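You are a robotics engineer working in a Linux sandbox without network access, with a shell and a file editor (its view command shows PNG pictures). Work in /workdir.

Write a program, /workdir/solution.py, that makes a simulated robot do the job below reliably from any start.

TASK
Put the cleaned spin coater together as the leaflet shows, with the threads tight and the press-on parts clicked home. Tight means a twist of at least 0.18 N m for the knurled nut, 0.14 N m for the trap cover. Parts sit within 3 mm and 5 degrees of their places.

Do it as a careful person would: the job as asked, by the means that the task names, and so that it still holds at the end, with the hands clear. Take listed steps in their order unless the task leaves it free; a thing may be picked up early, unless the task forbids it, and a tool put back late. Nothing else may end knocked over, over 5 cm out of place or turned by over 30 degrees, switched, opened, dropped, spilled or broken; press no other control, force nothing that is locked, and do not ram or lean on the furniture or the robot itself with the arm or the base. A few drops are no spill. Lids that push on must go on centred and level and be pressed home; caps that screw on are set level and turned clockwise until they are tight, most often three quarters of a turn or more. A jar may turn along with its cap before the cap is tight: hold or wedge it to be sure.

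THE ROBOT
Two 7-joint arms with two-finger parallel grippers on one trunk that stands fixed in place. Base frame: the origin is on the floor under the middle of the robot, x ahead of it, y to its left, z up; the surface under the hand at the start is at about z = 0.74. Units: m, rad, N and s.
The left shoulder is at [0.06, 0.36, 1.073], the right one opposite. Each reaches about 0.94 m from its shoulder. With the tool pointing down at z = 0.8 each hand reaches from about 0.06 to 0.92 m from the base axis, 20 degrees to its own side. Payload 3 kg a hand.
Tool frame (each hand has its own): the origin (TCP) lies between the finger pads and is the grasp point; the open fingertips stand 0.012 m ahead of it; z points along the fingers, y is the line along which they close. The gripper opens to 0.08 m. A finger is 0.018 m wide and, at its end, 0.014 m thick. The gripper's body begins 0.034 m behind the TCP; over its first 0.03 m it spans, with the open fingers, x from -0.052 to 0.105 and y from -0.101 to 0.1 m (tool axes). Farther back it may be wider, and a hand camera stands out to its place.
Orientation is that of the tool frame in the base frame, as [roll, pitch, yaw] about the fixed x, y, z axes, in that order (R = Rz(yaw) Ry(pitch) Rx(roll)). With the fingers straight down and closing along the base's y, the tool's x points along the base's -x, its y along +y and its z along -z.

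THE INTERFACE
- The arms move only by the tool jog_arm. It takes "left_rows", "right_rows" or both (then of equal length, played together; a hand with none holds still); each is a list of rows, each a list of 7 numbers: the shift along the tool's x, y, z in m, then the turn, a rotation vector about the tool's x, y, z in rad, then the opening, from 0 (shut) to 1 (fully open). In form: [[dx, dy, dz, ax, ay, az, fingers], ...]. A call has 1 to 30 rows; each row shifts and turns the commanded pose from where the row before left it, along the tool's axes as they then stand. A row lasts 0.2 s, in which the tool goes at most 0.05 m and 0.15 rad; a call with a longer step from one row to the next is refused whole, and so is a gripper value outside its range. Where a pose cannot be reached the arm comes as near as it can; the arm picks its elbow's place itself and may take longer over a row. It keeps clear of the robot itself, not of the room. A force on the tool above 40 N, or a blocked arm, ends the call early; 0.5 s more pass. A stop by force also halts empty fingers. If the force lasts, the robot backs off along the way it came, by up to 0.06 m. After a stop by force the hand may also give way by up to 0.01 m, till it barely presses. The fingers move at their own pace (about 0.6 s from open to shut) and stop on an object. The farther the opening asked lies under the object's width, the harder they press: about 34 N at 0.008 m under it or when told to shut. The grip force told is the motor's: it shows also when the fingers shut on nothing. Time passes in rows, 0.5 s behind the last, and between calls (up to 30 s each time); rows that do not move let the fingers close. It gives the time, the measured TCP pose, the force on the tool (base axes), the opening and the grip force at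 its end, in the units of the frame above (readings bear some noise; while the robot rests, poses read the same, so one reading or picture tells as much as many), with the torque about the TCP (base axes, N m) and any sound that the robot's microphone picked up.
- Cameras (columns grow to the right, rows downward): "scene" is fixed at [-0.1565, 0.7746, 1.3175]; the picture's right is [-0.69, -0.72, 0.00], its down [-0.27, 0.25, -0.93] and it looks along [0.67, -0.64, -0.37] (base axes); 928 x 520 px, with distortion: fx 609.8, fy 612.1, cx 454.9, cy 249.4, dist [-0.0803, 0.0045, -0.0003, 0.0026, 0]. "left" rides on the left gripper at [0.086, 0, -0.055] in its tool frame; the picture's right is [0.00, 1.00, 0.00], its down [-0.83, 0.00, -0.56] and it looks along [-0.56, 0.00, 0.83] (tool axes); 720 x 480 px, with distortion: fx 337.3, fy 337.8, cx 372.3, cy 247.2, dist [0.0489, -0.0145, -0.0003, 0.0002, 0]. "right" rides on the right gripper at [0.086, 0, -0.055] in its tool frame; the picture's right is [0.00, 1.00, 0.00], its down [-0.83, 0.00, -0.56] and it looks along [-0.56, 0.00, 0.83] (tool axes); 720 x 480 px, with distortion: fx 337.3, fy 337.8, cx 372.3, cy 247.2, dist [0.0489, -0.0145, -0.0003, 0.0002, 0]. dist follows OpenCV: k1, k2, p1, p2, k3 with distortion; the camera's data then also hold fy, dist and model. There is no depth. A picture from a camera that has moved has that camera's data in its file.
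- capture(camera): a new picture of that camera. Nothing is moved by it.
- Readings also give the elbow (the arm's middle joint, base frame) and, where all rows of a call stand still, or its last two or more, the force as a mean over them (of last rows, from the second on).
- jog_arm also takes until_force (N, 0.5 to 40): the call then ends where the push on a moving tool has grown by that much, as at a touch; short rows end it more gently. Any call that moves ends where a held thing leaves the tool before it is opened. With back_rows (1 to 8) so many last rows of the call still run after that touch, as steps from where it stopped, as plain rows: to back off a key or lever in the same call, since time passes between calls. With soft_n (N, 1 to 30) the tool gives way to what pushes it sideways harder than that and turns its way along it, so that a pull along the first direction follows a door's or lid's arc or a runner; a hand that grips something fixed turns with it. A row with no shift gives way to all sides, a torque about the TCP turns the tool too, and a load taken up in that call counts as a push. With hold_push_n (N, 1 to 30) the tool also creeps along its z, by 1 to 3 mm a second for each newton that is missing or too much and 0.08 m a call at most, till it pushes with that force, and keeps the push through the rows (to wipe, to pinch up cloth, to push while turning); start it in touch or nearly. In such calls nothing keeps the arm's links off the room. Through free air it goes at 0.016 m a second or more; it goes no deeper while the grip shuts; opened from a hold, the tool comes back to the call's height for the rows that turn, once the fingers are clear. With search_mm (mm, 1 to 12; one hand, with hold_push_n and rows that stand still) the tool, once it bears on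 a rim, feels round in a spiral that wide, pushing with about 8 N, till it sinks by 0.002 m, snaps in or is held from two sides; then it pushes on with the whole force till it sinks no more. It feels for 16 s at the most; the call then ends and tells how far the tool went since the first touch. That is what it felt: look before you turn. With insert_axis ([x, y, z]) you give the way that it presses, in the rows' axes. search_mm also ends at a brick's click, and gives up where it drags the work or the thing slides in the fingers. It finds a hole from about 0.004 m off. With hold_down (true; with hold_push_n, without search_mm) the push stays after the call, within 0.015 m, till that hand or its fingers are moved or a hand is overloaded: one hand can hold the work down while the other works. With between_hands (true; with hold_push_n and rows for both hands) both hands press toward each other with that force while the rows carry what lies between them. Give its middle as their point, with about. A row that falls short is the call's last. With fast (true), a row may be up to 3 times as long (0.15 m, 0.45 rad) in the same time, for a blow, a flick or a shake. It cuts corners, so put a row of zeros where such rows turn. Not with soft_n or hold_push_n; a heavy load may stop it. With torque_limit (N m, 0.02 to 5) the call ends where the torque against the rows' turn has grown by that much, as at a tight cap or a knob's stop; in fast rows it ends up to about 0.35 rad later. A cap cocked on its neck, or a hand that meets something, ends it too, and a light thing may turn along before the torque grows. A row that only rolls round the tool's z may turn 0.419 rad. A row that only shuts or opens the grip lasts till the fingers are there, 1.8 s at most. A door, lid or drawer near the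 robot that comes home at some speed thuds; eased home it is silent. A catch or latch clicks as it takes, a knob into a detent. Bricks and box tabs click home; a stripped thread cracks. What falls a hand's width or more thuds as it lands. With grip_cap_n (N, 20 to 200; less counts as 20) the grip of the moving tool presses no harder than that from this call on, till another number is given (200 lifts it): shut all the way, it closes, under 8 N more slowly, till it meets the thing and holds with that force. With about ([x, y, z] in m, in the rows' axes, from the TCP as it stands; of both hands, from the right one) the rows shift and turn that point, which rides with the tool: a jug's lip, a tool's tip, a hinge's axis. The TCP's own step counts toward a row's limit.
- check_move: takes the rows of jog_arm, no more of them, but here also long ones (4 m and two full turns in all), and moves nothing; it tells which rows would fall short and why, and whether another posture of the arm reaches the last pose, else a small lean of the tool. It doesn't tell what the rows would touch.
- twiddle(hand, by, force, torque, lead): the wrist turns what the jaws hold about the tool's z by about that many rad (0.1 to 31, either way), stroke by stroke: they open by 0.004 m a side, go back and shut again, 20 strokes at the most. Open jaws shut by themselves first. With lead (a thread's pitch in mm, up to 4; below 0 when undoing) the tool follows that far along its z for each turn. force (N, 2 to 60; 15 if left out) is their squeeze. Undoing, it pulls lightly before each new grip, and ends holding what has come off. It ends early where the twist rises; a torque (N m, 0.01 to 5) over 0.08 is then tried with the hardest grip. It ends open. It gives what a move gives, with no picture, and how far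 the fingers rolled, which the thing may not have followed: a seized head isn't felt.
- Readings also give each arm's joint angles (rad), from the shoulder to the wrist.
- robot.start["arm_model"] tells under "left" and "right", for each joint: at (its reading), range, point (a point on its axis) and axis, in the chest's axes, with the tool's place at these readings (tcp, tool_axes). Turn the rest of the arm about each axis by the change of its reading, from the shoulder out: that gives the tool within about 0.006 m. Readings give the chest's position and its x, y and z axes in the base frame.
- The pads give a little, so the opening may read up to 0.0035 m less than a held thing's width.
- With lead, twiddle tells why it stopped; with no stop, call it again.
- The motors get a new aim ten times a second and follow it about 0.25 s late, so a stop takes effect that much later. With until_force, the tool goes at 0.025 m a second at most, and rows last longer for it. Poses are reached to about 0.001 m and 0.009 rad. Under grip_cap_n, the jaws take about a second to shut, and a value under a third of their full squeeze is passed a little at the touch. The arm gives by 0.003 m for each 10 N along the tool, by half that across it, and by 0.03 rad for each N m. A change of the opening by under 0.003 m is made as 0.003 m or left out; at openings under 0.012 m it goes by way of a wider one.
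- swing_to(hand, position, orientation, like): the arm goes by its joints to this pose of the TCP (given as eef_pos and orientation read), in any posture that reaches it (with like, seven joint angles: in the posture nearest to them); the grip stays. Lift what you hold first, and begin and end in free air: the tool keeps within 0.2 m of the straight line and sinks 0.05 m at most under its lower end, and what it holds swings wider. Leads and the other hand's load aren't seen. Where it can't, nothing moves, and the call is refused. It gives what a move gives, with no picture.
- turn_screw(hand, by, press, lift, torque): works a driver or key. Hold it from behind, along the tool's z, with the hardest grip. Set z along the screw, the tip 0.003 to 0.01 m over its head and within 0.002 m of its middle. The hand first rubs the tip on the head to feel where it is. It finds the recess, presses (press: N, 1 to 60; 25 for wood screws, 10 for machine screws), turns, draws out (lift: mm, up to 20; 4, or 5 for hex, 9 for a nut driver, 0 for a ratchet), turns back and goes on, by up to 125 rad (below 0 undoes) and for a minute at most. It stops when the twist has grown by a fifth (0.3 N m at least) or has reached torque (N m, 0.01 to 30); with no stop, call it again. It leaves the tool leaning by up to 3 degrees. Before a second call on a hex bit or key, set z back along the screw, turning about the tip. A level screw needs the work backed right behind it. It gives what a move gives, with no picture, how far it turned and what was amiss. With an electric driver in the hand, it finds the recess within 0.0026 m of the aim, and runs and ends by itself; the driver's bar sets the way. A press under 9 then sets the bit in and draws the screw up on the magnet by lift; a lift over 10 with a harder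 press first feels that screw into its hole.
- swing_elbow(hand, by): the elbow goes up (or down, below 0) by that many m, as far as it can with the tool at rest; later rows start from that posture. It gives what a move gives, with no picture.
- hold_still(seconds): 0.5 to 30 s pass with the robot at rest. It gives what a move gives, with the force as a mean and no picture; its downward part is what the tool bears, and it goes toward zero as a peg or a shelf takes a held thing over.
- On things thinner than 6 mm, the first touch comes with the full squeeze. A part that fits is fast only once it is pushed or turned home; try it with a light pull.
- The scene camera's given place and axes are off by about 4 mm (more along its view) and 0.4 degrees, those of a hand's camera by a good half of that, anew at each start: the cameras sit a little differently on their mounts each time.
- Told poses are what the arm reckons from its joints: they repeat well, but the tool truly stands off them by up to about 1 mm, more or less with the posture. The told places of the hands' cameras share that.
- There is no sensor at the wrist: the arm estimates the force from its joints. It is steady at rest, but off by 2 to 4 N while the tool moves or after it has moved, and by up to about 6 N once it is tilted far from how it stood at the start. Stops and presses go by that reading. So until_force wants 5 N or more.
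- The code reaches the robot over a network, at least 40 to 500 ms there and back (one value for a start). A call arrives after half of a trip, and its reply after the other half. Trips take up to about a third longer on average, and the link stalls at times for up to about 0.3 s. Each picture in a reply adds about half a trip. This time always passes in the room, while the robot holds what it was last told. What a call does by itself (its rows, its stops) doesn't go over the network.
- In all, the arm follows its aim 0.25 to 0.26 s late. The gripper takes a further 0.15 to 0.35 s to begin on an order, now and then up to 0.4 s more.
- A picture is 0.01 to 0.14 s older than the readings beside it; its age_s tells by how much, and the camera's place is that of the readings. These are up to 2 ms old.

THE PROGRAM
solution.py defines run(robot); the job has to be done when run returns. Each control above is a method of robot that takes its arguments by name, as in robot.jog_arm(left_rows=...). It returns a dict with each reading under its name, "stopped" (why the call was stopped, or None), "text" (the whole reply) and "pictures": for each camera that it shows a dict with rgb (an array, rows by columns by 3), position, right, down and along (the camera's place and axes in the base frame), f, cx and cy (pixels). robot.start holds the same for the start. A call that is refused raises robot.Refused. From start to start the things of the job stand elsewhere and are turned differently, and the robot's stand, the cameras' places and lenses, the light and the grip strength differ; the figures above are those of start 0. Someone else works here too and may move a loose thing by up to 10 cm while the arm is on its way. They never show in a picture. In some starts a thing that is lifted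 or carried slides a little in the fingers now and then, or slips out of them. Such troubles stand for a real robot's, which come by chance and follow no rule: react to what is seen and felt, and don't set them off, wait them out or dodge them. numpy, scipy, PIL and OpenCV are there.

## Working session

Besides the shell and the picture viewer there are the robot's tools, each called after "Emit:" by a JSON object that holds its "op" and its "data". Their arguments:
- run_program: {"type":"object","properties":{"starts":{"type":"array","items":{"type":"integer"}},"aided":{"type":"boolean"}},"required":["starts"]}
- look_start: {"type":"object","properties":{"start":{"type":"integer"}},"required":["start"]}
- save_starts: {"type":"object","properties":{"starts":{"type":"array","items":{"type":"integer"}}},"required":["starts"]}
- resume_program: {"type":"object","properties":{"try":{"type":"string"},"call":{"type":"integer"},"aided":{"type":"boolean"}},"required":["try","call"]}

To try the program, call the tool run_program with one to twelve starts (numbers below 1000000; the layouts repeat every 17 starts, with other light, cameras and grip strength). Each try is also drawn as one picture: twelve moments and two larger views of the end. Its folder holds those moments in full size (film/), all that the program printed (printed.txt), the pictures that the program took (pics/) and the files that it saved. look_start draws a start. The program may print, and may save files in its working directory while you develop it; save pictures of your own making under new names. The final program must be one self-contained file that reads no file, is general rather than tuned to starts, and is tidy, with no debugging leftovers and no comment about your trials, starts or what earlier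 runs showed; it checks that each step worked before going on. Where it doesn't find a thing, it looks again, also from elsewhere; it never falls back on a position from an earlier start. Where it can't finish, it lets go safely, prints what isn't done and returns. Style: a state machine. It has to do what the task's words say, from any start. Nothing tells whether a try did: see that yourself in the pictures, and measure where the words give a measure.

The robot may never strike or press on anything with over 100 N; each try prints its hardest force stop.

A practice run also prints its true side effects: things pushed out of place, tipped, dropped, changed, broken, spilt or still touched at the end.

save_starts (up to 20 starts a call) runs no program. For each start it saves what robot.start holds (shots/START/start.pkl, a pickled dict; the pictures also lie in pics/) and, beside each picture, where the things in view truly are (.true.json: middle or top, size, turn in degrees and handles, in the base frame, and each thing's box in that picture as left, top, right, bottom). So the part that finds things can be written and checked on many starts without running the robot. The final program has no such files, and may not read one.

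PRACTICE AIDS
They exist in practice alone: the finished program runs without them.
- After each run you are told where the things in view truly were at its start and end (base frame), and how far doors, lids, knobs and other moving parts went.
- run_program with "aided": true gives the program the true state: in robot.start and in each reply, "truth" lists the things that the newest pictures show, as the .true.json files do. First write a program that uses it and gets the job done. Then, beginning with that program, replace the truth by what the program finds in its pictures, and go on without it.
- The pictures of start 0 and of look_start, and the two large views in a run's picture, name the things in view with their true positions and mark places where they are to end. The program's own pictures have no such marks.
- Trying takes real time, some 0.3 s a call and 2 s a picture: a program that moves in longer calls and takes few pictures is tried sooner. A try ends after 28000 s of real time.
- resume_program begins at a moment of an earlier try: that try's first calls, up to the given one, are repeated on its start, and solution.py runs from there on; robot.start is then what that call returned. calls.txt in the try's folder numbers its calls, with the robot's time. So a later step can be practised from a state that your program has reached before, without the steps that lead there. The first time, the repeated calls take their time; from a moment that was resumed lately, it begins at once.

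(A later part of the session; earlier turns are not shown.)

```bash
cd /workdir && cat src/f_*.py src/g_*.py
```

```text
# --------------------------------------------------------------------------------------
# Finding things on the table
# --------------------------------------------------------------------------------------

ROUGHLY = freedom(5, 5, yaw=3)


def level_edges(view):
    """Per pixel, weighted: the edge's direction were it level (angle doubled), redness and 1."""
    pixels = np.dstack(np.meshgrid(*map(np.arange, view.size))).astype(np.float32)
    angle = np.arctan2(view.field[..., 1], view.field[..., 0]) / 2
    normal = np.dstack([-np.sin(angle), np.cos(angle)])
    line = np.dstack([normal, -(normal * pixels).sum(2)])
    across = line @ (view.pose[:2, :3] @ view.lens.T).T
    rays = unit(np.dstack([pixels, np.ones_like(angle)]) @ (view.pose[:3, :3] @ np.linalg.inv(view.lens)).T)
    weight = view.usable * np.clip((-rays[..., 2] - 0.35) / 0.4, 0, 1)
    strength = np.linalg.norm(view.field, axis=2) * weight
    red, green, _ = np.log(np.maximum(view.image, 0) + 4).transpose(2, 0, 1)
    redness = red - green - np.median((red - green)[view.usable > 0])
    return np.dstack([-doubled(across) * strength[..., None], redness * weight, weight]).astype(np.float32)


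class Sweep:
    """The edges of many views laid over one another on level planes.

    An edge shows sharply on the plane at its own height and washes out on all others.
    """

    CELL, LEVEL = 1.25 * MM, 2 * MM

    def __init__(self, views, low, high):
        self.layers = [(view, level_edges(view)) for view in views]
        self.low = np.array(low)
        self.size = tuple(64 * int(n / 64 + 1) for n in (np.array(high) - low) / self.CELL)
        self.spectra = {}

    def plane(self, height):
        """The mean of the views' layers on the plane at this height over the table."""
        to_room = np.array([[self.CELL, 0, self.low[0]], [0, self.CELL, self.low[1]],
                            [0, 0, TABLE + height], [0, 0, 1]])
        total = sum(cv2.warpPerspective(layer, view.lens @ inverse(view.pose)[:3] @ to_room, self.size,
                                        flags=cv2.INTER_LINEAR | cv2.WARP_INVERSE_MAP)
                    for view, layer in self.layers)
        return total[..., :3] / (total[..., 3:] + 0.5)

    def spectrum(self, level, shrink):
        if (level, shrink) not in self.spectra:
            mean = cv2.resize(self.plane(level * self.LEVEL), None, None, 1 / shrink, 1 / shrink,
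                              cv2.INTER_AREA)
            self.spectra[level, shrink] = fft.fft2(mean[..., 0] + 1j * mean[..., 1])
        return self.spectra[level, shrink]

    def scores(self, edges, yaw, shrink):
        """For every place of their origin, how well these level edges are borne out."""
        points, tangents = (vectors @ turn(yaw * UP).T for vectors in edges)
        cells = np.rint(points[:, :2] / (self.CELL * shrink)).astype(int)
        levels = np.rint(points[:, 2] / self.LEVEL).astype(int)
        directions = doubled(tangents[:, :2]) @ (1, 1j) / len(points)
        total = 0
        for level in np.unique(levels):
            spectrum, here = self.spectrum(level, shrink), levels == level
            kernel = np.zeros_like(spectrum)
            np.add.at(kernel, (cells[here, 1], cells[here, 0]), directions[here])
            total = total + spectrum * fft.fft2(kernel).conj()
        return fft.ifft2(total).real

    def spot(self, solids, sweep_angle=0.0, count=8, absent=()):
        """The likeliest places of solids that stand on the table, turned within `sweep_angle`.

        The edges of the solids in `absent` count against a place.
        """
        body, eye = Body(solids, np.eye(4)), 100 * UP
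        points, tangents = body.edges(eye)
        keep = (np.abs(tangents[:, 2]) < 0.3) & ~body.hides(points, eye)
        radius = np.linalg.norm(points[keep, :2], axis=1).max()
        shrink = 1 if not sweep_angle else 2 if radius < 0.125 else 4
        cell = self.CELL * shrink
        best, best_yaw = -np.inf, 0.0
        for yaw in np.arange(0, sweep_angle + 1e-6, 1.5 * cell / radius):
            score = self.scores((points[keep], tangents[keep]), yaw, shrink)
            for solid in absent:
                score -= 0.6 * np.maximum(self.scores(solid.rims, yaw, shrink), 0)
            best, best_yaw = np.maximum(score, best), np.where(score > best, yaw, best_yaw)
        found = []
        for _ in range(count):
            row, column = np.unravel_index(best.argmax(), best.shape)
            x, y = self.low + cell * np.array([column, row]) + (cell - self.CELL) / 2
            found.append(Body(solids, upright(x, y, TABLE, best_yaw[row, column])))
            cv2.circle(best, (int(column), int(row)), int(max(radius / 3, 12 * MM) / cell), 0, -1)
        return found

    def amber_rods(self, solids):
        """Places at which the solids may lie on their side, told by a long reddish patch."""
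        radius = solids[0].section[:, 0].max()
        amber = (self.plane(radius)[..., 2] > 0.3).astype(np.uint8)
        found = []
        for outline in cv2.findContours(amber, cv2.RETR_EXTERNAL, cv2.CHAIN_APPROX_NONE)[0]:
            middle, sides, angle = cv2.minAreaRect(outline)
            if 50 * MM < max(sides) * self.CELL < 90 * MM and 14 * MM < min(sides) * self.CELL < 40 * MM:
                yaw = np.radians(angle + 90 * (sides[1] > sides[0]))
                pose = upright(*(self.low + self.CELL * np.array(middle)), TABLE + radius, yaw)
                found.append(Body(solids, pose @ frame(rotation=turn((0, np.pi / 2, 0)))
                                  @ frame(-solids[0].centre)))
        return found


def either_way(bodies):
    """The bodies, and each of them turned end for end."""
    return [turned for body in bodies
            for turned in (body, body.moved(about(frame(body.centre), freedom(yaw=180))))]


def examine(views, body, others, spans=None, most=5):
    """The body fitted to the nearest views that show it, its support, and those views."""
    views = sorted((view for view in views if view.shows(body.skin, others).mean() > 0.2),
                   key=lambda view: np.linalg.norm(view.eye - body.centre))[:most]
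    spreads = freedom(3, 3) if spans is None else freedom(3, 3, 3, yaw=2) * (spans > 0)
    motion, share = settle(views, [body], others, spreads, spans, upright(*body.centre, heading(body.pose)))
    return body.moved(motion), share, views


def likeliest(views, bodies, others, least, spans=ROUGHLY, most=6):
    """Of some guesses the one that the views bear out best, if that is well enough."""
    examined = [examine(views, body, others, spans, most) for body in bodies
                if not any(overlap(body, other) for other in others)]
    body, share, _ = max(examined, key=lambda found: found[1], default=(None, 0, []))
    return body if share > least else None


def find_base(views, sweep):
    guesses = sweep.spot(HOUSING + [solid for solid in FIXTURES if solid.reach > 15 * MM], 2 * np.pi, 3)
    return likeliest(views, [Body(HOUSING + FIXTURES, guess.pose) for guess in guesses], [], 0.3)


def find_surroundings(views, sweep, base):
    """The things on the table that are no parts of the coater."""
    sheets = [Body(LEAFLET, edge.pose @ upright(0, 0, 0, yaw)) for yaw in (0, np.pi)
              for edge in sweep.spot(LEAFLET_FOOT, np.pi, 3, BESIDE_LEAFLET)]
    found = [likeliest(views, sheets, [base], 0.55, freedom(5, 45, yaw=1), 12),
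             likeliest(views, sweep.spot(STAND, np.pi, 4), [base], 0.5),
             likeliest(views, sweep.spot(LINER_BOX, np.pi), [base], 0.5)]
    return [body for body in found if body is not None]


def find_parts(views, sweep, parts, others):
    """Gives each part the free place that suits its shape and colour best, large ones first."""
    offers = []
    for part in parts:
        if part.name == "resist syringe":
            guesses = either_way(sweep.amber_rods(part.solids))
        elif part.offsets:
            guesses = either_way(sweep.spot(part.solids, 2 * np.pi, 4))
        else:
            guesses = sweep.spot(part.solids, count=12)
        for guess in guesses:
            body, share, seen = examine(views, guess, others, ROUGHLY if part.offsets or lies(guess) else None)
            if share > 0.3:
                off = (np.median([view.tint(body) for view in seen], axis=0) - part.tint) / (0.45, 0.2)
                merit = share - min(0.1 * off @ off, 0.4)
                if merit > 0.3:
                    offers.append((merit + 0.25 * np.log(part.radius), part.name, body))
    found = {}
    for _, name, body in sorted(offers, key=lambda offer: -offer[0]):
        taken = [*others[:1], *found.values()]
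        if name not in found and not any(overlap(body, other) for other in taken):
            raised = any(overlap(body, other) for other in others if other.solids is STAND)
            found[name] = examine(views, body, others, freedom(5, 5, 12))[0] if raised else body
    return found


def lies(body):
    return abs(body.pose[2, 2]) < 0.5


def overlap(first, second):
    """Whether two bodies share ground, seen from above."""
    hulls = [cv2.convexHull(body.skin[:, :2].astype(np.float32) / MM) for body in (first, second)]
    return cv2.intersectConvexConvex(*hulls)[0] > 20


# --------------------------------------------------------------------------------------
# What is known of the table, and how to move among it
# --------------------------------------------------------------------------------------

AMPLE, SCANT = 7 * MM, 1.5 * MM
HIGH = 1.08
STANDOFF = 0.065
OVER_MOUTH = 0.055
FOREARM = 0.07
SPINS = [upright(0, 0, 0, angle) for angle in np.radians(np.arange(0, 360, 10))]
OTHER_HAND = [Block((-110, -110, -12), (110, 110, 400))]


def back(pose, distance):
    """The tool's pose drawn back along its fingers."""
    return pose @ frame((0, 0, -distance))


def park_pose(side):
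    return frame((0.34, side * 0.58, HIGH), DOWN)


@dataclass
class Target:
    """Where a part is to be put: at any of some poses, straight down from `depth` above them."""

    poses: list
    depth: float = 0.0
    final: bool = False


@dataclass
class Bench:
    """Where everything stands. The poses of mounted parts are kept in the base's frame."""

    base: Body = None
    surroundings: list = field(default_factory=list)
    loose: dict = field(default_factory=dict)
    mounted: dict = field(default_factory=dict)

    def on_base(self, name):
        return Body(PARTS[name].solids, self.base.pose @ self.mounted[name])

    def assembly(self, but=None):
        return [self.base, *(self.on_base(name) for name in self.mounted if name != but)]

    def obstacles(self, but=None):
        return [*self.assembly(but), *self.surroundings,
                *(body for name, body in self.loose.items() if name != but)]

    def goal(self, part):
        """The part's pose when it is home."""
        if part.host is None:
            return self.base.pose @ part.home
        host = self.on_base(part.host).pose @ inverse(PARTS[part.host].home) @ part.home
        return upright(*host[:2, 3], (self.base.pose @ part.home)[2, 3], heading(self.base.pose))

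    def target(self, part):
        return Target([self.goal(part) @ spin for spin in spins_of(part)], (part.mouth - part.seat) * MM, True)


@dataclass
class Way:
    """A few tool poses to pass, the first being the one that matters, and the room left there."""

    merit: float
    room: float
    poses: np.ndarray
    posture: np.ndarray


@dataclass
class Plan:
    merit: float
    arm: Arm
    pick: Way
    width: float
    target: Target


def squared(pose):
    """The pose of something that lies on its side, rolled till its x is upright."""
    along = pose[:3, 2]
    across = unit(np.cross(along, UP))
    return frame(pose[:3, 3], np.transpose([np.cross(across, along), across, along]))


def spins_of(part):
    """The turns about its axis that leave the part as it is."""
    return SPINS[:1] if part.offsets else SPINS


def tip_drop(lean):
    """How many mm lower the fingertips' corner comes when the tool leans by so many degrees."""
    return 12 * np.cos(np.radians(lean)) + 9 * abs(np.sin(np.radians(lean))) - 12


def spread(poses, points):
    """The points as carried by each of the poses."""
    return np.vstack([carry(pose, points) for pose in poses])


def hand_room(hand, lowest, passed, bodies):
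    """The room round the hand at its lowest pose, above that, and at other poses that it passes.

    A small gap under the fingertips will do.
    """
    room = clearance(carry(lowest, hand), bodies, AMPLE)
    if room > SCANT:
        rising = [shifted(lowest, height * MM * UP) for height in (6, 20, 40, 60)]
        room = clearance(spread([*rising, *passed], hand), bodies, AMPLE)
    if room > SCANT:
        above = [shifted(pose, height * UP) for pose in passed[-2:] for height in (0.04, 0.09, 0.15)]
        room = clearance(spread(above, hand[::3]), bodies, room) if above else room
    return room


def forearm_room(arm, joints, bodies):
    pivots = arm.linkage.forward(np.atleast_2d(joints))[2]
    points = np.linspace(pivots[:, 3], pivots[:, 5], 8).reshape(-1, 3)
    return clearance(np.vstack([points, pivots[:, 6]]), bodies, FOREARM + 0.03) - FOREARM


def best_way(arm, ways, room_of, bodies):
    """Of some ways the one that is in easy reach all along and leaves most room."""
    ways = np.array(ways)
    joints, reached = arm.postures(ways[:, 0])
    ease = np.minimum(joints - arm.linkage.low, arm.linkage.high - joints).min(1)
    for poses in ways.transpose(1, 0, 2, 3)[1:]:
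        if reached.any():
            joints[reached], still = arm.postures(poses[reached], joints[reached])
            reached[reached] = still
    costs = (np.clip(1 - ease / 0.3, 0, 1) + 0.2 * np.abs(joints[:, 6] + 0.4) + np.abs(joints[:, 4])) * MM
    best = None
    for index in sorted(np.flatnonzero(reached), key=costs.__getitem__):
        if best and best.merit >= AMPLE - costs[index]:
            break
        room = min(room_of(ways[index]), AMPLE)
        if room > SCANT and (not best or room - costs[index] > best.merit):
            if forearm_room(arm, joints[index], bodies) > 0:
                best = Way(room - costs[index], room, ways[index], joints[index])
    return best


class Planner:
    """Chooses hands, grasps and ways."""

    def __init__(self, bench, arms):
        self.bench, self.arms = bench, arms

    def around(self, arm, but=None):
        """What this arm has to keep clear of, the other hand being parked."""
        parked = Body(OTHER_HAND, frame(park_pose(-arm.side)[:3, 3]))
        return [*self.bench.obstacles(but), parked]

    @staticmethod
    def holds(part, body, target):
        """Ways to hold the part, easiest first: a cost, the tool in the part's frame, the width."""
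        leans = (0, 15, -15, 25, -25, 35, 45)
        if lies(body):
            grips = [(rank + (side < 0) + 3 * bool(roll), (0, 0, grip), side * 90 + lean, roll, 0, part.width)
                     for rank, grip in enumerate(part.grips) for side in (-1, 1) for lean in leans
                     for roll in ((0,) if target.final else (0, -0.17, 0.17))]
        else:
            grips = [(rank + order / 2, (x, 0, grip + tip_drop(lean)), lean, yaw, 0, part.width)
                     for rank, grip in enumerate(part.grips) for order, x in enumerate(part.offsets or (0,))
                     for yaw in (0, np.pi)[:1 + bool(part.offsets)] for lean in leans]
            if part.wall:
                radius, grip, thickness = part.wall
                grips += [(3 * bool(part.grips), (0, 0, grip + tip_drop(lean)), lean, 0, side * radius, thickness)
                          for side in (-1, 1) for lean in leans]
        holds = [((rank + abs((lean + 45) % 90 - 45) / 10) * MM,
                  frame(np.array(point) * MM, tool_axes(yaw, np.radians(lean))) @ frame((0, aside * MM, 0)),
                  width * MM) for rank, point, lean, yaw, aside, width in grips]
        return sorted(holds, key=lambda hold: hold[0])

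    def picking(self, arm, part, body, tools, width):
        """The best of some tool poses to take the body with.

        The way's poses: at the grasp, lifted, and standing off.
        """
        bodies, hand = self.around(arm, part.name), hand_points(width + SLACK)

        def room_of(way):
            palm = carry(way[0], PALM)
            own = min(clearance(palm, [body], AMPLE) + AMPLE / 2, palm[:, 2].min() - TABLE)
            passed = [back(way[0], 0.02), back(way[0], 0.04), *way[1:]]
            return min(own, hand_room(hand, way[0], passed, bodies)) if own > SCANT else own

        ways = [(tool, shifted(tool, 0.06 * UP), back(tool, STANDOFF)) for tool in tools]
        return best_way(arm, ways, room_of, bodies)

    def placing(self, arm, part, hold, width, target):
        """The best way to bring the part, which lies at `hold` in the tool, to the target.

        The way's poses: home, over the target, drawn back from home, and with the target in view.
        """
        bodies, hand = self.around(arm, part.name), hand_points(width + RELEASE)
        load = Body(part.solids, hold).skin

        def room_of(way):
            home, over, away, view = way
            between = shifted(over, (view - over)[:3, 3] / 2)
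            room = hand_room(hand, home, [back(home, 0.02), over, between, away, view], bodies)
            if room > SCANT:
                room = min(room, clearance(spread([over, between, view], load), bodies) - 5 * MM)
            return room

        ways = []
        for pose in target.poses:
            home = pose @ inverse(hold)
            over = shifted(home, (target.depth + OVER_MOUTH) * UP)
            if home[2, 2] > -0.6:
                aside = (0, 0.06 * arm.side * np.sign(home[2, 0]), -0.1)
            else:
                aside = (-min(np.abs(load[:, 0]).max(), 0.06), 0, 0)
            ways.append((home, over, back(home, 0.045), over @ frame(aside) if target.final else over))
        return best_way(arm, ways, room_of, bodies)

    def transfer(self, part, body, target, active):
        """The best hand and grasp to bring the part from where `body` is to the target."""
        spins, best = spins_of(part), None
        if lies(body):
            body, spins = Body(body.solids, squared(body.pose)), SPINS[::len(SPINS) // 2]
        for cost, tool, width in self.holds(part, body, target):
            if best and best.merit >= AMPLE - cost - 1.5 * MM:
                break
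            tools = [pose for spin in spins if (pose := body.pose @ spin @ tool)[2, 2] < -0.6]
            sunk = TABLE + 1.5 * MM - carry(tools[0], finger_points(width + SLACK))[:, 2].min()
            tools = [back(pose, max(sunk, 0) / -pose[2, 2]) for pose in tools]
            hold = inverse(tools[0]) @ body.pose
            for arm in self.arms:
                pick = self.picking(arm, part, body, tools, width)
                place = pick and self.placing(arm, part, hold, width, target)
                if place:
                    merit = pick.merit + place.merit - AMPLE - cost - 0.5 * MM * (arm is not active)
                    if not best or merit > best.merit:
                        best = Plan(merit, arm, pick, width, target)
        return best

    def free_spots(self, part, count=6):
        """Places on the table, handy and clear of everything else, to put the part down at."""
        others = np.vstack([body.skin[:, :2] for body in self.bench.obstacles(part.name)])
        grid = np.array(list(itertools.product(np.arange(0.38, 0.7, 0.02), np.arange(-0.4, 0.41, 0.02))))
        room = np.array([np.linalg.norm(others - spot, axis=1).min() for spot in grid])
        room[self.bench.base.solids[0].distance(carry(inverse(self.bench.base.pose), np.c_[
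            grid, np.full(len(grid), TABLE + 0.03)])) < 0] = 0
        merit = np.minimum(room, 0.14) - 0.05 * np.linalg.norm(grid - (0.5, 0), axis=1)
        merit[room < min(part.radius, 0.07) + 0.025] = 0
        spots = []
        while merit.max() > 0 and len(spots) < count:
            spots.append(grid[merit.argmax()])
            merit[np.linalg.norm(grid - spots[-1], axis=1) < 0.12] = 0
        return spots

    def plan(self, part, active):
        """The next transfer of a loose part: to its place, or else to a spot from which that works."""
        body, home = self.bench.loose[part.name], self.bench.target(part)
        direct = self.transfer(part, body, home, active)
        if direct:
            return direct
        turning = lies(body) or bool(part.offsets)
        pose = squared(body.pose) if lies(body) else body.pose
        pose = shifted(pose, -np.array((*body.centre[:2], body.skin[:, 2].min())))
        for spot in self.free_spots(part):
            for yaw in np.radians((0, 30, -30, 60, -60, 90, -90, 135, -135, 180)[:10 if turning else 1]):
                there = Body(part.solids, upright(*spot, TABLE, yaw) @ pose)
                if clearance(there.skin, self.bench.obstacles(part.name)) > 0.02:
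                    poses = [there.pose @ spin for spin in (SPINS[:1] if turning else SPINS)]
                    first = self.transfer(part, body, Target(poses), active)
                    if first and self.transfer(part, there, home, active):
                        return first
        return None

    def lookouts(self, arm):
        """Poses and postures all round the post, or as near as the arm gets, that show the base."""
        shoulder = arm.linkage.pivots[0, :2]
        way = carry(self.bench.base.pose, np.array([*POST, 0]) * MM)[:2] - shoulder
        spot = (*(shoulder + unit(way) * min(np.linalg.norm(way), 0.66)), TABLE + 0.255)
        poses = [frame(spot, tool_axes(np.arctan2(way[1], way[0]) + arm.side * roll))
                 for roll in (-2.7, -1.6, -0.5, 0.6, 1.6)]
        bodies, hand = self.around(arm), hand_points(FULL_OPENING)
        return [(pose, joints) for pose, joints, reached in zip(poses, *arm.postures(poses)) if reached
                and min(clearance(carry(pose, hand), bodies), forearm_room(arm, joints, bodies)) > 0.015]

    def strokes(self, arm, part, goal):
        """The longest free turn of the upright tool round a threaded part: first pose, posture, angle."""
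        bodies, hand = self.around(arm, part.name), hand_points(part.width * MM + SLACK)
        pace = np.radians(7.5)
        tool = goal @ frame(part.grips[0] * MM * UP, DOWN)
        (middle,), _ = arm.postures([tool])
        rolls = np.arange(arm.linkage.low[6] + 0.2, arm.linkage.high[6] - 0.2, pace)
        sense = np.sign(arm.linkage.axes[6] @ arm.linkage.tool[:3, 2])
        rolls = rolls[::int(sense)]
        tools = [tool @ upright(0, 0, 0, sense * (roll - middle[6])) for roll in rolls]
        joints, reached = arm.postures(tools, [(*middle[:6], roll) for roll in rolls])
        longest, run = [], []
        for index, pose in enumerate(tools):
            free = reached[index] and hand_room(hand, pose, [], bodies) > 5 * MM
            run = run + [index] if free else []
            longest = max(longest, run, key=len)
        return (tools[longest[0]], joints[longest[0]], pace * (len(longest) - 1)) if longest else None

    def travel(self, arm, goal, posture=None, load=np.zeros((0, 3)), but=None):
        """Raises the tool no more than it takes to clear everything, swings over, and comes down."""
        if posture is None:
            (posture,), _ = arm.postures([goal])
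        bodies = self.bench.obstacles(but) if self.bench.base else []
        points, routes = np.vstack([hand_points(arm.opening)[::2], load]), []
        lowest = min(arm.pose[2, 3], goal[2, 3]) if bodies else HIGH
        for height in np.arange(lowest, HIGH + 0.13, 0.03):
            ends = [shifted(pose, max(height - pose[2, 3], 0) * UP) for pose in (arm.pose, goal)]
            (first, last), (_, reached) = arm.postures(ends, [arm.told("joint angles"), posture])
            joints = np.linspace(first, last, int(np.abs(last - first).max() / 0.05) + 2)
            swept = spread(map(frame, *arm.linkage.forward(joints)[:2]), points)
            room = min(clearance(swept, bodies), forearm_room(arm, joints, bodies), swept[:, 2].min() - TABLE)
            if reached:
                routes.append((room, ends, last))
                if room > 0.025:
                    break
        room, (raised, above), last = max(routes, key=lambda route: route[0], default=(0, (goal, goal), 0))
        if room < 5 * MM:
            raise Setback("there is no free way for the arm")
        if raised[2, 3] > arm.pose[2, 3] + MM:
            arm.move(raised)
        arm.swing(above, last)
        arm.move(goal, step=0.03)
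```

```bash
cd /workdir && cat src/h_*.py devsrc/log.py; cat tmp/lg.sh tmp/rp.py
```

```text
# --------------------------------------------------------------------------------------
# The job, as a state machine
# --------------------------------------------------------------------------------------

STATIONS = [(0.34, 0.58), (0.53, 0.58), (0.72, 0.58), (0.74, 0.34), (0.72, 0.10),
            (0.53, 0.10), (0.53, 0.34), (0.34, 0.10), (0.34, 0.34)]
STATION_SHIFTS = [(0, 0), (0.04, -0.06), (-0.03, 0.06)]
TABLE_TOP = (0.1, -0.9), (1.15, 0.95)
MOST_SETBACKS = 6
SEEN = 0.38   # the support from which on a thing counts as seen


class State(Enum):
    SURVEY = auto()      # picture the table and find the base
    CALIBRATE = auto()   # learn how the cameras sit on the hands
    FIND = auto()        # find the parts that are still loose
    CHOOSE = auto()      # plan the leaflet's next step
    APPROACH = auto()    # look at the part from near
    GRASP = auto()
    CARRY = auto()       # bring it over its place and look at both
    INSERT = auto()
    RELEASE = auto()
    INSPECT = auto()
    SCREW = auto()
    RECOVER = auto()
    FINISH = auto()
    DONE = auto()


class Job:
    """Each state is a method that does one step, checks it and returns the next state."""

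    def __init__(self, robot):
        self.robot = robot
        self.arms = [Arm(robot, "left"), Arm(robot, "right")]
        self.bench = Bench()
        self.planner = Planner(self.bench, self.arms)
        self.steps = list(PARTS.values())   # what is still to be done, in the leaflet's order
        self.setbacks = Counter()
        self.surveys = 0
        self.calibrated = False
        self.views = []
        self.arm = self.arms[1]             # the arm at work; the other one is parked
        self.plan = None
        self.hold = None                    # the part's pose in the tool, while it is held
        self.clarity = 0.0                  # how well a picture bore that out
        self.way = None
        self.unscrewed = 0.0                # rad that a threaded part is still to be turned

    @property
    def part(self):
        return self.steps[0]

    @property
    def held(self):
        return Body(self.part.solids, self.arm.pose @ self.hold)

    @property
    def foot(self):
        """The height of the held part's foot over the table, in mm."""
        return (self.held.pose[2, 3] - self.bench.base.pose[2, 3]) / MM

    def run(self):
        state = State.SURVEY
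        while state is not State.DONE:
            try:
                state = getattr(self, state.name.lower())()
            except (Setback, self.robot.Refused) as setback:
                name = self.part.name if self.steps else "end"
                print(f"{name}, {state.name.lower()}: {setback}")
                self.setbacks[name] += 1
                hopeless = state is State.FINISH or self.setbacks[name] > MOST_SETBACKS + 3
                state = State.DONE if hopeless else State.RECOVER
        left = ", ".join(part.name for part in self.steps)
        print(f"Not done: {left}." if left else "The spin coater is put together.")

    # ---- Knowing the table

    def survey(self):
        shift = STATION_SHIFTS[self.surveys % len(STATION_SHIFTS)]
        self.surveys += 1
        self.views = []
        for arm in sorted(self.arms, key=lambda arm: arm is self.arm):
            self.park(self.take_turn(arm))
            for x, y in np.add(STATIONS, shift):
                self.planner.travel(arm, frame((x, arm.side * y, HIGH), DOWN))
                self.views.append(arm.look())
        if self.bench.base is None or self.refit_base(self.views) < SEEN:
            base = find_base(self.views, Sweep(self.views, *TABLE_TOP))
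            if base is None:
                raise Setback("the base was not found")
            self.bench.base = base
        return State.FIND if self.calibrated else State.CALIBRATE

    def calibrate(self):
        bench = self.bench
        far = {arm: [view for view in self.views if view.arm is arm] for arm in self.arms}
        for arm in self.arms:
            bench.base, _ = calibrate(arm, far[arm], bench.base)
        bench.surroundings = find_surroundings(self.views, Sweep(self.views, *TABLE_TOP), bench.base)
        for arm in self.arms[::-1]:
            self.take_turn(arm)
            near = []
            for pose, posture in self.planner.lookouts(arm):
                self.planner.travel(arm, pose, posture)
                near.append(arm.look())
            bench.base, share = calibrate(arm, far[arm] + near, bench.base)
            if share < SEEN:
                raise Setback("the base does not show where it was found")
        self.calibrated = True
        return State.FIND

    def find(self):
        bench, sweep = self.bench, Sweep(self.views, *TABLE_TOP)
        bench.surroundings = find_surroundings(self.views, sweep, bench.base)
        wanted = [part for part in self.steps if part.name not in bench.mounted]
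        bench.loose = find_parts(self.views, sweep, wanted, bench.assembly() + bench.surroundings)
        return State.CHOOSE

    def refit_base(self, views, hiding=()):
        """Fits the base with all that is on it to the views; tells how well they bear it out."""
        self.bench.base.pose[2, 3] = TABLE
        bodies = self.bench.assembly()
        pivot = frame(self.bench.goal(self.part)[:3, 3])
        motion, share = settle(views, bodies, hiding, freedom(2, 2, 0.5, yaw=0.5), freedom(3, 3), pivot)
        if share > SEEN:
            self.bench.base = self.bench.base.moved(motion)
        return share

    def refit(self, body, views, others, span=0.0, rise=0.0):
        """The body, which stands on something level, fitted to the views, and its support."""
        turning = lies(body) or isinstance(body.solids[0], Block)
        motion, share = settle(views, [body], others, freedom(2, 2, rise, yaw=2 * turning),
                               freedom(span, span, yaw=3 * turning) if span else None)
        return body.moved(motion), share

    # ---- Fetching a part

    def choose(self):
        if not self.steps:
            return State.FINISH
        if self.part.name in self.bench.mounted:
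            return State.SCREW
        if self.part.name not in self.bench.loose:
            raise Setback("it was not found")
        self.plan = self.planner.plan(self.part, self.arm)
        if self.plan is None:
            raise Setback("there is no way to take it")
        return State.APPROACH

    def approach(self):
        name, pick = self.part.name, self.plan.pick
        arm = self.take_turn(self.plan.arm)
        arm.ask_opening(self.plan.width + SLACK)
        self.planner.travel(arm, pick.poses[-1], pick.posture)
        self.views = [arm.look()]
        expected = self.bench.loose[name]
        body, share = self.refit(expected, self.views, self.bench.obstacles(name), span=8)
        if share < SEEN:
            raise Setback("it is not where it was seen")
        self.bench.loose[name] = body
        if np.linalg.norm(body.centre - expected.centre) > 5 * MM:
            return State.CHOOSE
        pick.poses = body.pose @ inverse(expected.pose) @ pick.poses
        return State.GRASP

    def grasp(self):
        arm, name, tool = self.arm, self.part.name, self.plan.pick.poses[0]
        others = self.bench.obstacles(name)
        arm.move(back(tool, 0.03), step=0.02)
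        arm.feel((tool - arm.pose)[:3, 3])
        if np.linalg.norm((tool - arm.pose)[:3, 3]) > 3.5 * MM:
            raise Setback("something is in the fingers' way")
        self.views.append(arm.look())
        body, share = self.refit(self.bench.loose[name], self.views, others, rise=0.7)
        if share < SEEN:
            raise Setback("it does not lie between the fingers")
        self.bench.loose[name] = body
        arm.shut()
        if not arm.grips(self.plan.width):
            raise Setback("the fingers did not close on it")
        body, self.clarity = self.refit(body, [arm.look()], others, span=2)
        self.hold = inverse(arm.pose) @ (squared(body.pose) if lies(body) else body.pose)
        arm.move(shifted(arm.pose, 0.06 * UP), step=0.02)
        return State.CARRY

    def carry(self):
        arm, part, bench = self.arm, self.part, self.bench
        if not arm.grips(self.plan.width):
            raise Setback("it has slipped out")
        self.way = self.planner.placing(arm, part, self.hold, self.plan.width, self.plan.target)
        if self.way is None:
            raise Setback("there is no way to put it in as it is held")
        self.planner.travel(arm, self.way.poses[-1], self.way.posture,
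                            Body(part.solids, self.hold).skin, part.name)
        view = arm.look()
        if self.has_slid(view):
            return State.CARRY
        if self.plan.target.final:
            if self.refit_base([view], [self.held]) < SEEN:
                raise Setback("the base does not show where it was")
            if part.host:
                host, share = self.refit(bench.on_base(part.host), [view],
                                         [self.held, *bench.assembly(part.host)], span=2)
                if share > SEEN:
                    bench.mounted[part.host] = inverse(bench.base.pose) @ host.pose
        return State.INSERT

    def has_slid(self, view):
        """Whether the part lies otherwise in the fingers than before; if so, measures it anew."""
        motion, share = settle([view], [self.held], [], freedom(y=1, z=1), pivot=view.tool)
        drift = np.linalg.norm(self.held.moved(motion).centre - self.held.centre)
        if drift < 0.8 * MM and share > 0.6 * self.clarity:
            return False
        motion, self.clarity = settle([view], [self.held], [], freedom(1, 0.5, 2, pitch=2),
                                      freedom(x=3, z=10, pitch=12), view.tool)
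        self.hold = inverse(view.tool) @ motion @ view.tool @ self.hold
        return True

    # ---- Putting it in its place

    def insert(self):
        arm, part, target = self.arm, self.part, self.plan.target
        goal = self.way.poses[0] @ self.hold
        if target.final:
            home = self.bench.goal(part)
            goal = upright(*home[:3, 3], heading(home if part.offsets else goal))
        tool = goal @ inverse(self.hold)
        arm.move(self.way.poses[1], shifted(tool, (target.depth + 0.025) * UP), step=0.02)
        for height in (0.012, 0.004):
            arm.move(shifted(arm.pose, (goal - self.held.pose)[:3, 3] + (target.depth + height) * UP))
        if not target.final:
            arm.feel(-0.016 * UP)
            return State.RELEASE
        arm.heard = ""
        for attempt in range(3):
            if attempt:
                arm.search(10)
            arm.feel((part.rests - 5 - self.foot) * MM * UP)
            if self.foot < part.rests + 1.7 and (not part.clicks or self.press_home()):
                return State.RELEASE
        raise Setback("it does not go in")

    def press_home(self):
        """Presses, and then harder, till the part is heard to click."""
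        for force in (22, 29):
            if "snap" not in self.arm.heard:
                self.arm.feel((self.part.seat - 12 - self.foot) * MM * UP, force, step=1.2 * MM)
        return "snap" in self.arm.heard and self.foot < self.part.seat + 2

    def release(self):
        arm = self.arm
        if not arm.grips(self.plan.width):
            raise Setback("it has slipped out")
        self.bench.loose[self.part.name] = self.held
        self.hold = None
        arm.open(self.plan.width + RELEASE)
        arm.move(back(arm.pose, 0.045), step=0.02)
        return State.INSPECT

    def inspect(self):
        part, bench, view = self.part, self.bench, self.arm.look()
        left = bench.loose[part.name]
        if not self.plan.target.final:
            bench.loose[part.name] = left.moved(frame((TABLE - left.skin[:, 2].min()) * UP))
            return State.CHOOSE
        self.refit_base([view], [left])
        goal = bench.goal(part)
        height = goal[2, 3] + (part.rests - part.seat) * MM * bool(part.pitch)
        body, share = self.refit(Body(part.solids, upright(*left.pose[:2, 3], height, heading(left.pose))),
                                 [view], bench.assembly(), span=3)
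        if share < SEEN or "thud" in self.arm.heard:
            raise Setback("it does not show in its place")
        if np.linalg.norm((body.pose - goal)[:2, 3]) > 3 * MM:
            raise Setback("it sits off its place")
        del bench.loose[part.name]
        bench.mounted[part.name] = inverse(bench.base.pose) @ body.pose
        if part.pitch:
            self.unscrewed = 2 * np.pi * (part.rests - part.seat) / part.pitch
        else:
            self.steps.pop(0)
        return State.CHOOSE

    def screw(self):
        part, bench = self.part, self.bench
        offers = [(*strokes, arm) for arm in self.arms
                  if (strokes := self.planner.strokes(arm, part, bench.goal(part)))]
        if not offers:
            raise Setback("there is no room to turn it")
        first, posture, stroke, arm = max(offers, key=lambda offer: offer[2] + 0.5 * (offer[3] is self.arm))
        self.take_turn(arm).ask_opening(part.width * MM + SLACK)
        self.planner.travel(arm, back(first, STANDOFF), posture)
        if self.refit_base([arm.look()]) < SEEN:
            raise Setback("the base does not show where it was")
        first[:3, 3] = bench.goal(part)[:3, 3] + part.grips[0] * MM * UP
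        stops = 0
        while stops < 2:
            if self.unscrewed < -8:
                raise Setback("it does not get tight")
            stops = stops + 1 if self.stroke(first, stroke, stops) else 0
        if self.unscrewed > 5:
            raise Setback("it binds before it is down")
        arm.move(back(arm.pose, 0.045), step=0.02)
        bench.mounted[part.name][2, 3] = part.home[2, 3]
        self.steps.pop(0)
        return State.CHOOSE

    def stroke(self, first, longest, trying):
        """Takes the threaded part anew and turns it on, slowly near the end; tells whether it stopped."""
        arm, part = self.arm, self.part
        tool = shifted(first, max(self.unscrewed, 0) / (2 * np.pi) * part.pitch * MM * UP)
        if arm.pose[2, 3] > tool[2, 3] + 0.01:
            arm.move(back(tool, 0.03), step=0.02)
            arm.feel((tool - arm.pose)[:3, 3])
        arm.move(tool)
        arm.shut()
        if not arm.grips(part.width * MM):
            raise Setback("the fingers did not close on it")
        pace = 0.03 if trying else 0.4 if self.unscrewed > 4 else 0.06
        angle = min(longest, 30 * pace, self.unscrewed - 3 if self.unscrewed > 4 else np.inf)
        stopped, turned = arm.roll(angle, pace, torque_limit=0.4 if pace > 0.1 else part.tight + 0.1)
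        self.unscrewed -= turned
        arm.open(part.width * MM + SLACK)
        arm.roll(-max(turned, 0.01))
        return bool(stopped) and (not trying or turned < 0.3)

    # ---- Setbacks, and the end

    def recover(self):
        arm = self.arm
        failures = self.setbacks[self.part.name]
        if self.hold is not None and arm.grips(self.plan.width):
            if self.plan.target.final and failures % 3 == 0:
                spot = self.bench.loose[self.part.name].pose
                self.plan.target = Target([spot @ spin for spin in spins_of(self.part)])
            arm.move(shifted(arm.pose, max(self.part.mouth + 30 - self.foot, 10) * MM * UP), step=0.02)
            return State.CARRY
        self.hold = None
        if arm.asked == 0:
            arm.open(arm.opening + SLACK)
        if arm.pose[2, 3] < HIGH - 0.03:
            arm.move(back(arm.pose, 0.04), step=0.02)
        return State.SURVEY if failures < MOST_SETBACKS else State.FINISH

    def finish(self):
        self.park(self.arm)
        return State.DONE

    def take_turn(self, arm):
        """Makes this the arm at work, with the other one out of its way."""
        if arm is not self.arm:
            self.park(next(other for other in self.arms if other is not arm))
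            self.arm = arm
        return arm

    def park(self, arm):
        if np.abs(arm.pose - park_pose(arm.side)).max() > 0.02:
            self.planner.travel(arm, park_pose(arm.side))
        arm.open(FULL_OPENING)


def run(robot):
    Job(robot).run()


# ================= DEV ONLY =================
import time as _time, pickle as _pickle, traceback as _tb, sys as _sys, copy as _copy
np.set_printoptions(suppress=True, precision=1, linewidth=200)
_J = {}
def _L(*a):
    with open('log.txt', 'a') as f: print(*a, file=f)
def _clock():
    return max(a.reading.get('clock', 0) for a in _J['j'].arms)
_settle = settle
def settle(views, bodies, others, spreads, spans=None, pivot=None):
    m, s = _settle(views, bodies, others, spreads, spans, pivot)
    who = _sys._getframe(1).f_code.co_name
    if who != 'examine':
        p = frame(bodies[0].centre) if pivot is None else pivot
        d = inverse(p) @ m @ p
        n = sum(len(x.points) for x in sights_of(views, [b.moved(m) for b in bodies], others))
        _L('    fit', who, 'd', d[:3, 3] * 1e3, 'deg', np.degrees(turn_vector(d[:3, :3])), 'sup %.2f n %d' % (s, n))
    return m, s
_play = Arm.play
def _p(self, rows, **o):
    r = _play(self, rows, **o); j = _J['j']; _J['calls'] = _J.get('calls', 0) + (len(rows) + 29) // 30
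    if o or r or self.reading.get('heard'):
        extra = ''
        if j.hold is not None and j.bench.base is not None:
            extra = 'foot %.1f off %s' % (j.foot, ((j.held.pose - j.bench.goal(j.part))[:2, 3] * 1e3))
        _L('    play', {k: v for k, v in o.items() if k != 'insert_axis'}, len(rows), extra, 'F', self.told('ft_force'), 'Mz %.2f' % self.told('torque')[2],
           'op %.1f' % (self.opening * 1e3), self.reading.get('heard') or '', (r or '')[:90].replace('stopped in ', '').replace('the force on the tool changed by as much as was asked', 'TOUCH'), '%.1f' % j.unscrewed if 'torque_limit' in o else '')
    return r
Arm.play = _p
_check = Arm.check
def _c(self, stopped, goal):
    e = np.linalg.norm((self.pose - goal)[:3, 3]); a = np.linalg.norm(turn_vector(self.pose[:3, :3].T @ goal[:3, :3]))
    if e > .003 or a > .02: _L('    MOVE ERR %.1f mm %.0f mrad' % (e * 1e3, a * 1e3), _sys._getframe(1).f_code.co_name, self.told('joint angles'), self.reading['text'][:400].replace('\n', ' ') if e > .008 else '')
    _check(self, stopped, goal)
Arm.check = _c
_swing = Arm.swing
def _sw(self, goal, posture):
    t = _clock(); q = self.told('joint angles'); _J['calls'] = _J.get('calls', 0) + 1
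    try: _swing(self, goal, posture)
    finally:
        d = np.abs(self.told('joint angles') - posture).max()
        if d > .15 or _J.get('calls', 0) < 12 or self.reading.get('heard'): _L('    swing dt %.1f dq %.1f off %.2f' % (_clock() - t, np.abs(q - posture).max(), d), q, self.told('joint angles'), posture, self.reading.get('heard') or '')
Arm.swing = _sw
_rel = Job.release
def _r(self):
    if self.plan.target.final and not self.part.clicks and not self.part.pitch and _PRESS: self.arm.feel(-.011 * UP, 20, step=1.5 * MM)
    return _rel(self)
Job.release = _r
_PRESS = True
_look = Arm.look
def _lk(self):
    v = _look(self); j = _J['j']; _J['pics'] = _J.get('pics', 0) + 1; _J['calls'] = _J.get('calls', 0) + 1
    _J.setdefault('meta', []).append(dict(n=_J['pics'], state=_J['state'], part=j.part.name if j.steps else None, tool=self.pose, opening=self.opening, hand=self.hand, mount=self.mount.copy(),
        hold=j.hold, base=j.bench.base and j.bench.base.pose, mounted=_copy.deepcopy(j.bench.mounted), loose={k: b.pose for k, b in j.bench.loose.items()}, truth=self.reading.get('truth')))
    tr = self.reading.get('truth')
    if tr and j.steps and _J['state'] not in ('survey', 'calibrate'):
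        tr = tr['things'] if isinstance(tr, dict) else tr
        t = [x for x in tr if x['name'] == {'lid': 'coater lid'}.get(j.part.name, j.part.name)]
        if t and j.hold is not None:
            sk = j.held; c = carry(sk.pose, (lambda q: (q.min(0) + q.max(0)) / 2)(Body(sk.solids, np.eye(4)).skin))
            _L('    truth-held', (np.array(t[0]['centre']) - c) * 1e3, 'tilt', t[0].get('tilt'))
    return v
Arm.look = _lk
def _wrap(name):
    f = getattr(Job, name)
    def g(self):
        _J['j'] = self; _J['state'] = name; t = _time.time()
        _L('%s %s t=%.0f call=%d pic=%d' % (name.upper(), self.part.name if self.steps else '', _clock(), _J.get('calls', 0), _J.get('pics', 0)))
        try: r = f(self)
        except (Setback, self.robot.Refused) as e: _L('  !!SETBACK', e); raise
        except Exception: _L(_tb.format_exc()); _pickle.dump(_J.get('meta'), open('meta.pkl', 'wb')); raise
        if name == 'choose' and r is State.APPROACH:
            p = self.plan; _L('    plan', p.arm.hand, 'tilt %.0f' % np.degrees(np.arcsin(p.pick.poses[0][2, 0])), 'room %.1f' % (p.pick.room * 1e3), 'final', p.target.final, 'q', p.pick.posture, 'cpu %.0f' % (_time.time() - t))
        if name == 'grasp': _L('    hold', self.hold[:3, 3] * 1e3, 'op %.1f' % (self.arm.opening * 1e3), 'gf', self.arm.told('gripper_force'))
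        if name == 'carry': _L('    room %.1f' % (self.way.room * 1e3), 'q', self.arm.told('joint angles'), 'planned', self.way.posture)
        if name == 'inspect' and self.bench.mounted:
            k = list(self.bench.mounted)[-1]; _L('    mounted', k, (self.bench.mounted[k] - PARTS[k].home)[:3, 3] * 1e3, '%.1f' % np.degrees(heading(self.bench.mounted[k])) if PARTS[k].offsets else '')
        if name == 'calibrate':
            for a in self.arms: _L('    mount', a.hand, a.mount[:3, 3] * 1e3, turn_vector(a.mount[:3, :3]) * 1e3)
        if name == 'find':
            _L('    missing', [p.name for p in self.steps if p.name not in self.bench.loose], len(self.bench.surroundings), 'base', self.bench.base.pose[:3, 3] * 1e3, '%.1f' % np.degrees(heading(self.bench.base.pose)))
        if name in ('finish', 'recover', 'choose'): _pickle.dump(_J.get('meta'), open('meta.pkl', 'wb'))
        return r
    setattr(Job, name, g)
for _s in State:
    if _s is not State.DONE: _wrap(_s.name.lower())
#!/bin/bash
# lg.sh RUN pattern [after] : compact log view
sed 's/deg \[[-0. ]*\]//; s/(\(left\|right\) hand)//; s/; the c.*$//; s/until_force/uf/; s/torque_limit/tl/; s/the torque grew by the amount asked/TQ/; s/  */ /g' runs/$1/log.txt | grep -E -B${4:-0} -A${3:-0} "$2" | cut -c1-${W:-170}
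from dev import *
def load(run):
    meta=pickle.load(open(f'runs/{run}/meta.pkl','rb'))
    fs=sorted((f for f in glob.glob(f'runs/{run}/pics/*.png') if not os.path.basename(f).startswith('000')),key=lambda f:int(os.path.basename(f).split('_')[0]))
    for m,f in zip(meta,fs): m['file']=f
    return meta
def view(m,mount=None):
    p=json.load(open(m['file'][:-4]+'.json')); p['rgb']=cv2.imread(m['file'])[:,:,::-1]
    a=FA(); a.mount=m['mount'] if mount is None else mount; a.opening=m['opening']; a.pose=m['tool']; v=View(p,a); v.name=os.path.basename(m['file']); return v
def bench(m):
    return Bench(Body(HOUSING+FIXTURES,m['base']),[],{k:Body(PARTS[k].solids,p) for k,p in m['loose'].items()},dict(m['mounted']))
def dd(motion,pivot):
    d=inverse(pivot)@motion@pivot; return np.r_[d[:3,3]*1e3,np.degrees(turn_vector(d[:3,:3]))].round(1)
```

```bash
cd /workdir && ls runs | tail -5 && W=130 tmp/lg.sh 015_start13 'SCREW knurled' 32 | cut -c1-120; W=150 tmp/lg.sh 015_start13 'CARRY syringe filter' 62 | grep -v "fit refit\|APPROACH\|CHOOSE"
```

```text
013_start9
014_start1
014_start8
015_start13
015_start8
SCREW knurled nut t=958 call=642 pic=110
 fit refit_base d [-0.1 0.2 0. ] deg [0. 0. 0.1] sup 0.66 n 1373
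 play {'uf': 8.0} 6 F [-0.1 -0.4 1.8] Mz -0.11 op 37.1 
 play {'tl': 0.4} 12 F [4.2 2.9 0.9] Mz -0.05 op 25.5 37.7
 play {'tl': 0.4} 12 F [5.3 0.5 1.3] Mz -0.04 op 25.8 33.0
 play {'tl': 0.4} 12 F [4.1 2.9 1.9] Mz -0.14 op 25.2 28.3
 play {'tl': 0.4} 12 F [4.2 1.8 0.4] Mz -0.10 op 26.2 23.5
 play {'tl': 0.4} 12 F [0.6 3.8 0.7] Mz -0.15 op 25.2 18.8
 play {'tl': 0.4} 12 F [4.4 0.9 1.6] Mz -0.14 op 26.2 14.1
 play {'tl': 0.4} 12 F [3.8 0.3 1.4] Mz -0.10 op 25.2 9.4
 play {'tl': 0.4} 5 F [-3. 7. 1.1] Mz -0.12 op 26.2 4.7
 play {'tl': 0.28} 30 F [ 1.3 6.4 -0.1] Mz -0.20 op 25.2 3.0
 play {'tl': 0.28} 30 F [-2.2 -1.4 3.1] Mz -0.03 op 25.2 row 23 : TQ
 play {'tl': 0.28} 30 F [ 0.3 -0.5 1.4] Mz -0.24 op 25.2 row 4 : TQ
CHOOSE syringe filter t=1080 call=703 pic=111
 plan right tilt 0 room 7.0 final True q [ 0.5 0.9 0. 1.2 -0. 1. -0.4] cpu 1
APPROACH syringe filter t=1080 call=703 pic=111
 fit refit d [-0. 0.1 0. ] sup 0.77 n 176
GRASP syringe filter t=1086 call=706 pic=112
 play {'uf': 8.0} 6 F [ 0.1 -0.4 1.3] Mz -0.13 op 40.5 
 fit refit d [ 0. -0.1 0.2] sup 0.66 n 355
 fit refit d [-0. 0.1 0. ] sup 0.56 n 138
 hold [ 0.7 -0.2 37.3] op 28.6 gf 40.1
CARRY syringe filter t=1093 call=712 pic=114
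 fit has_slid d [ 0. -0.4 -0.1] sup 0.50 n 139
 fit refit_base d [-0.1 -0.4 -0.1] deg [ 0. 0. -0.2] sup 0.82 n 399
 fit refit d [-0.1 -0.1 0. ] deg [ 0. 0. -0.3] sup 0.74 n 104
 room 6.5 q [ 0.6 -0. -0. 2.3 -0. 0.9 0.5] planned [ 0.6 -0. -0. 2.3 -0. 0.9 0.5]
INSERT syringe filter t=1097 call=715 pic=115
 play {'uf': 8.0} 8 foot 164.2 off [0. 0.2] F [ 0.5 -1.5 -2.6] Mz -0.01 op 28.6 row 8 : TOUCH; the 
 play {'hold_push_n': 10, 'search_mm': 4} 10 foot 159.2 off [ 1.1 -1.8] F [ 1.8 -1.2 10.1] Mz -0.03 op 28.6 
 play {'uf': 8.0} 1 foot 158.7 off [ 1.2 -1.5] F [ 0.1 -2.1 15.8] Mz 0.04 op 28.6 
RELEASE syringe filter t=1122 call=721 pic=115
CARRY syringe filter t=1093 call=712 pic=114
 fit has_slid d [ 0. -0.4 -0.1] sup 0.50 n 139
 room 6.5 q [ 0.6 -0. -0. 2.3 -0. 0.9 0.5] planned [ 0.6 -0. -0. 2.3 -0. 0.9 0.5]
INSERT syringe filter t=1097 call=715 pic=115
 play {'uf': 8.0} 8 foot 164.2 off [0. 0.2] F [ 0.5 -1.5 -2.6] Mz -0.01 op 28.6 row 8 : TOUCH; the 
 play {'hold_push_n': 10, 'search_mm': 4} 10 foot 159.2 off [ 1.1 -1.8] F [ 1.8 -1.2 10.1] Mz -0.03 op 28.6 
 play {'uf': 8.0} 1 foot 158.7 off [ 1.2 -1.5] F [ 0.1 -2.1 15.8] Mz 0.04 op 28.6 
RELEASE syringe filter t=1122 call=721 pic=115
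 play {'uf': 20} 8 foot 159.0 off [ 0.5 -1.7] F [1.2 0.2 3.3] Mz -0.02 op 28.6 row 6 : TOUCH; the 
INSPECT syringe filter t=1127 call=724 pic=115
 mounted syringe filter [-0.5 3.8 -0. ] 
 plan right tilt -0 room 7.0 final True q [-0.4 0.4 0. 2.2 0. 0.5 -0.2] cpu 0
 !!SETBACK it is not where it was seen
RECOVER resist syringe t=1135 call=729 pic=117
SURVEY resist syringe t=1137 call=730 pic=117
FIND resist syringe t=1211 call=792 pic=135
 missing [] 3 base [423.2 -96.9 740.1] -177.1
 plan right tilt 0 room 7.0 final True q [-0.4 0.3 0. 2.4 0. 0.4 0. ] cpu 0
GRASP resist syringe t=1227 call=795 pic=136
 play {'uf': 8.0} 6 F [ 1.1 -0.1 1.6] Mz 0.00 op 31.6 
 hold [-44.7 -0.6 2.7] op 20.4 gf 39.9
CARRY resist syringe t=1234 call=801 pic=138
 fit has_slid d [0. 0.3 0.2] sup 0.68 n 170
 room 7.0 q [0. 0.9 0.1 1.1 0.7 2.5 0.7] planned [0.1 0.9 0.1 1.1 0.8 2.6 0.7]
INSERT resist syringe t=1239 call=804 pic=139
 play {'uf': 8.0} 4 foot 198.3 off [-0.2 -0.3] F [3. 1.9 6.1] Mz 0.40 op 20.4 row 4 : TOUCH; the 
 play {'uf': 22} 12 foot 197.3 off [-0.2 -0.4] F [3.2 1.7 6.4] Mz 0.35 op 20.4 snap row 10 : TOUCH; the 
RELEASE resist syringe t=1248 call=809 pic=139
INSPECT resist syringe t=1251 call=811 pic=139
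 mounted resist syringe [ 1.5 3. -0. ] 
 plan right tilt 0 room 7.0 final True q [ 0.3 0. 0. 2.9 0. 0.2 -0.9] cpu 1
GRASP syringe head t=1261 call=816 pic=141
 play {'uf': 8.0} 7 F [-0.5 0.2 0.4] Mz -0.14 op 39.4 
 hold [-0.7 -0. 13.2] op 27.9 gf 39.9
CARRY syringe head t=1268 call=822 pic=143
 fit has_slid d [-0. -0.1 0.4] sup 0.61 n 82
 room 6.5 q [ 0.5 -0.1 0. 2.2 0. 1.1 -0.4] planned [ 0.6 -0.1 0. 2.2 -0. 1.1 -0.3]
INSERT syringe head t=1274 call=826 pic=144
 play {'uf': 8.0} 3 foot 268.9 off [0.4 0.4] F [-0.2 -0.8 1.8] Mz -0.04 op 27.9 row 3 : TOUCH; the 
```

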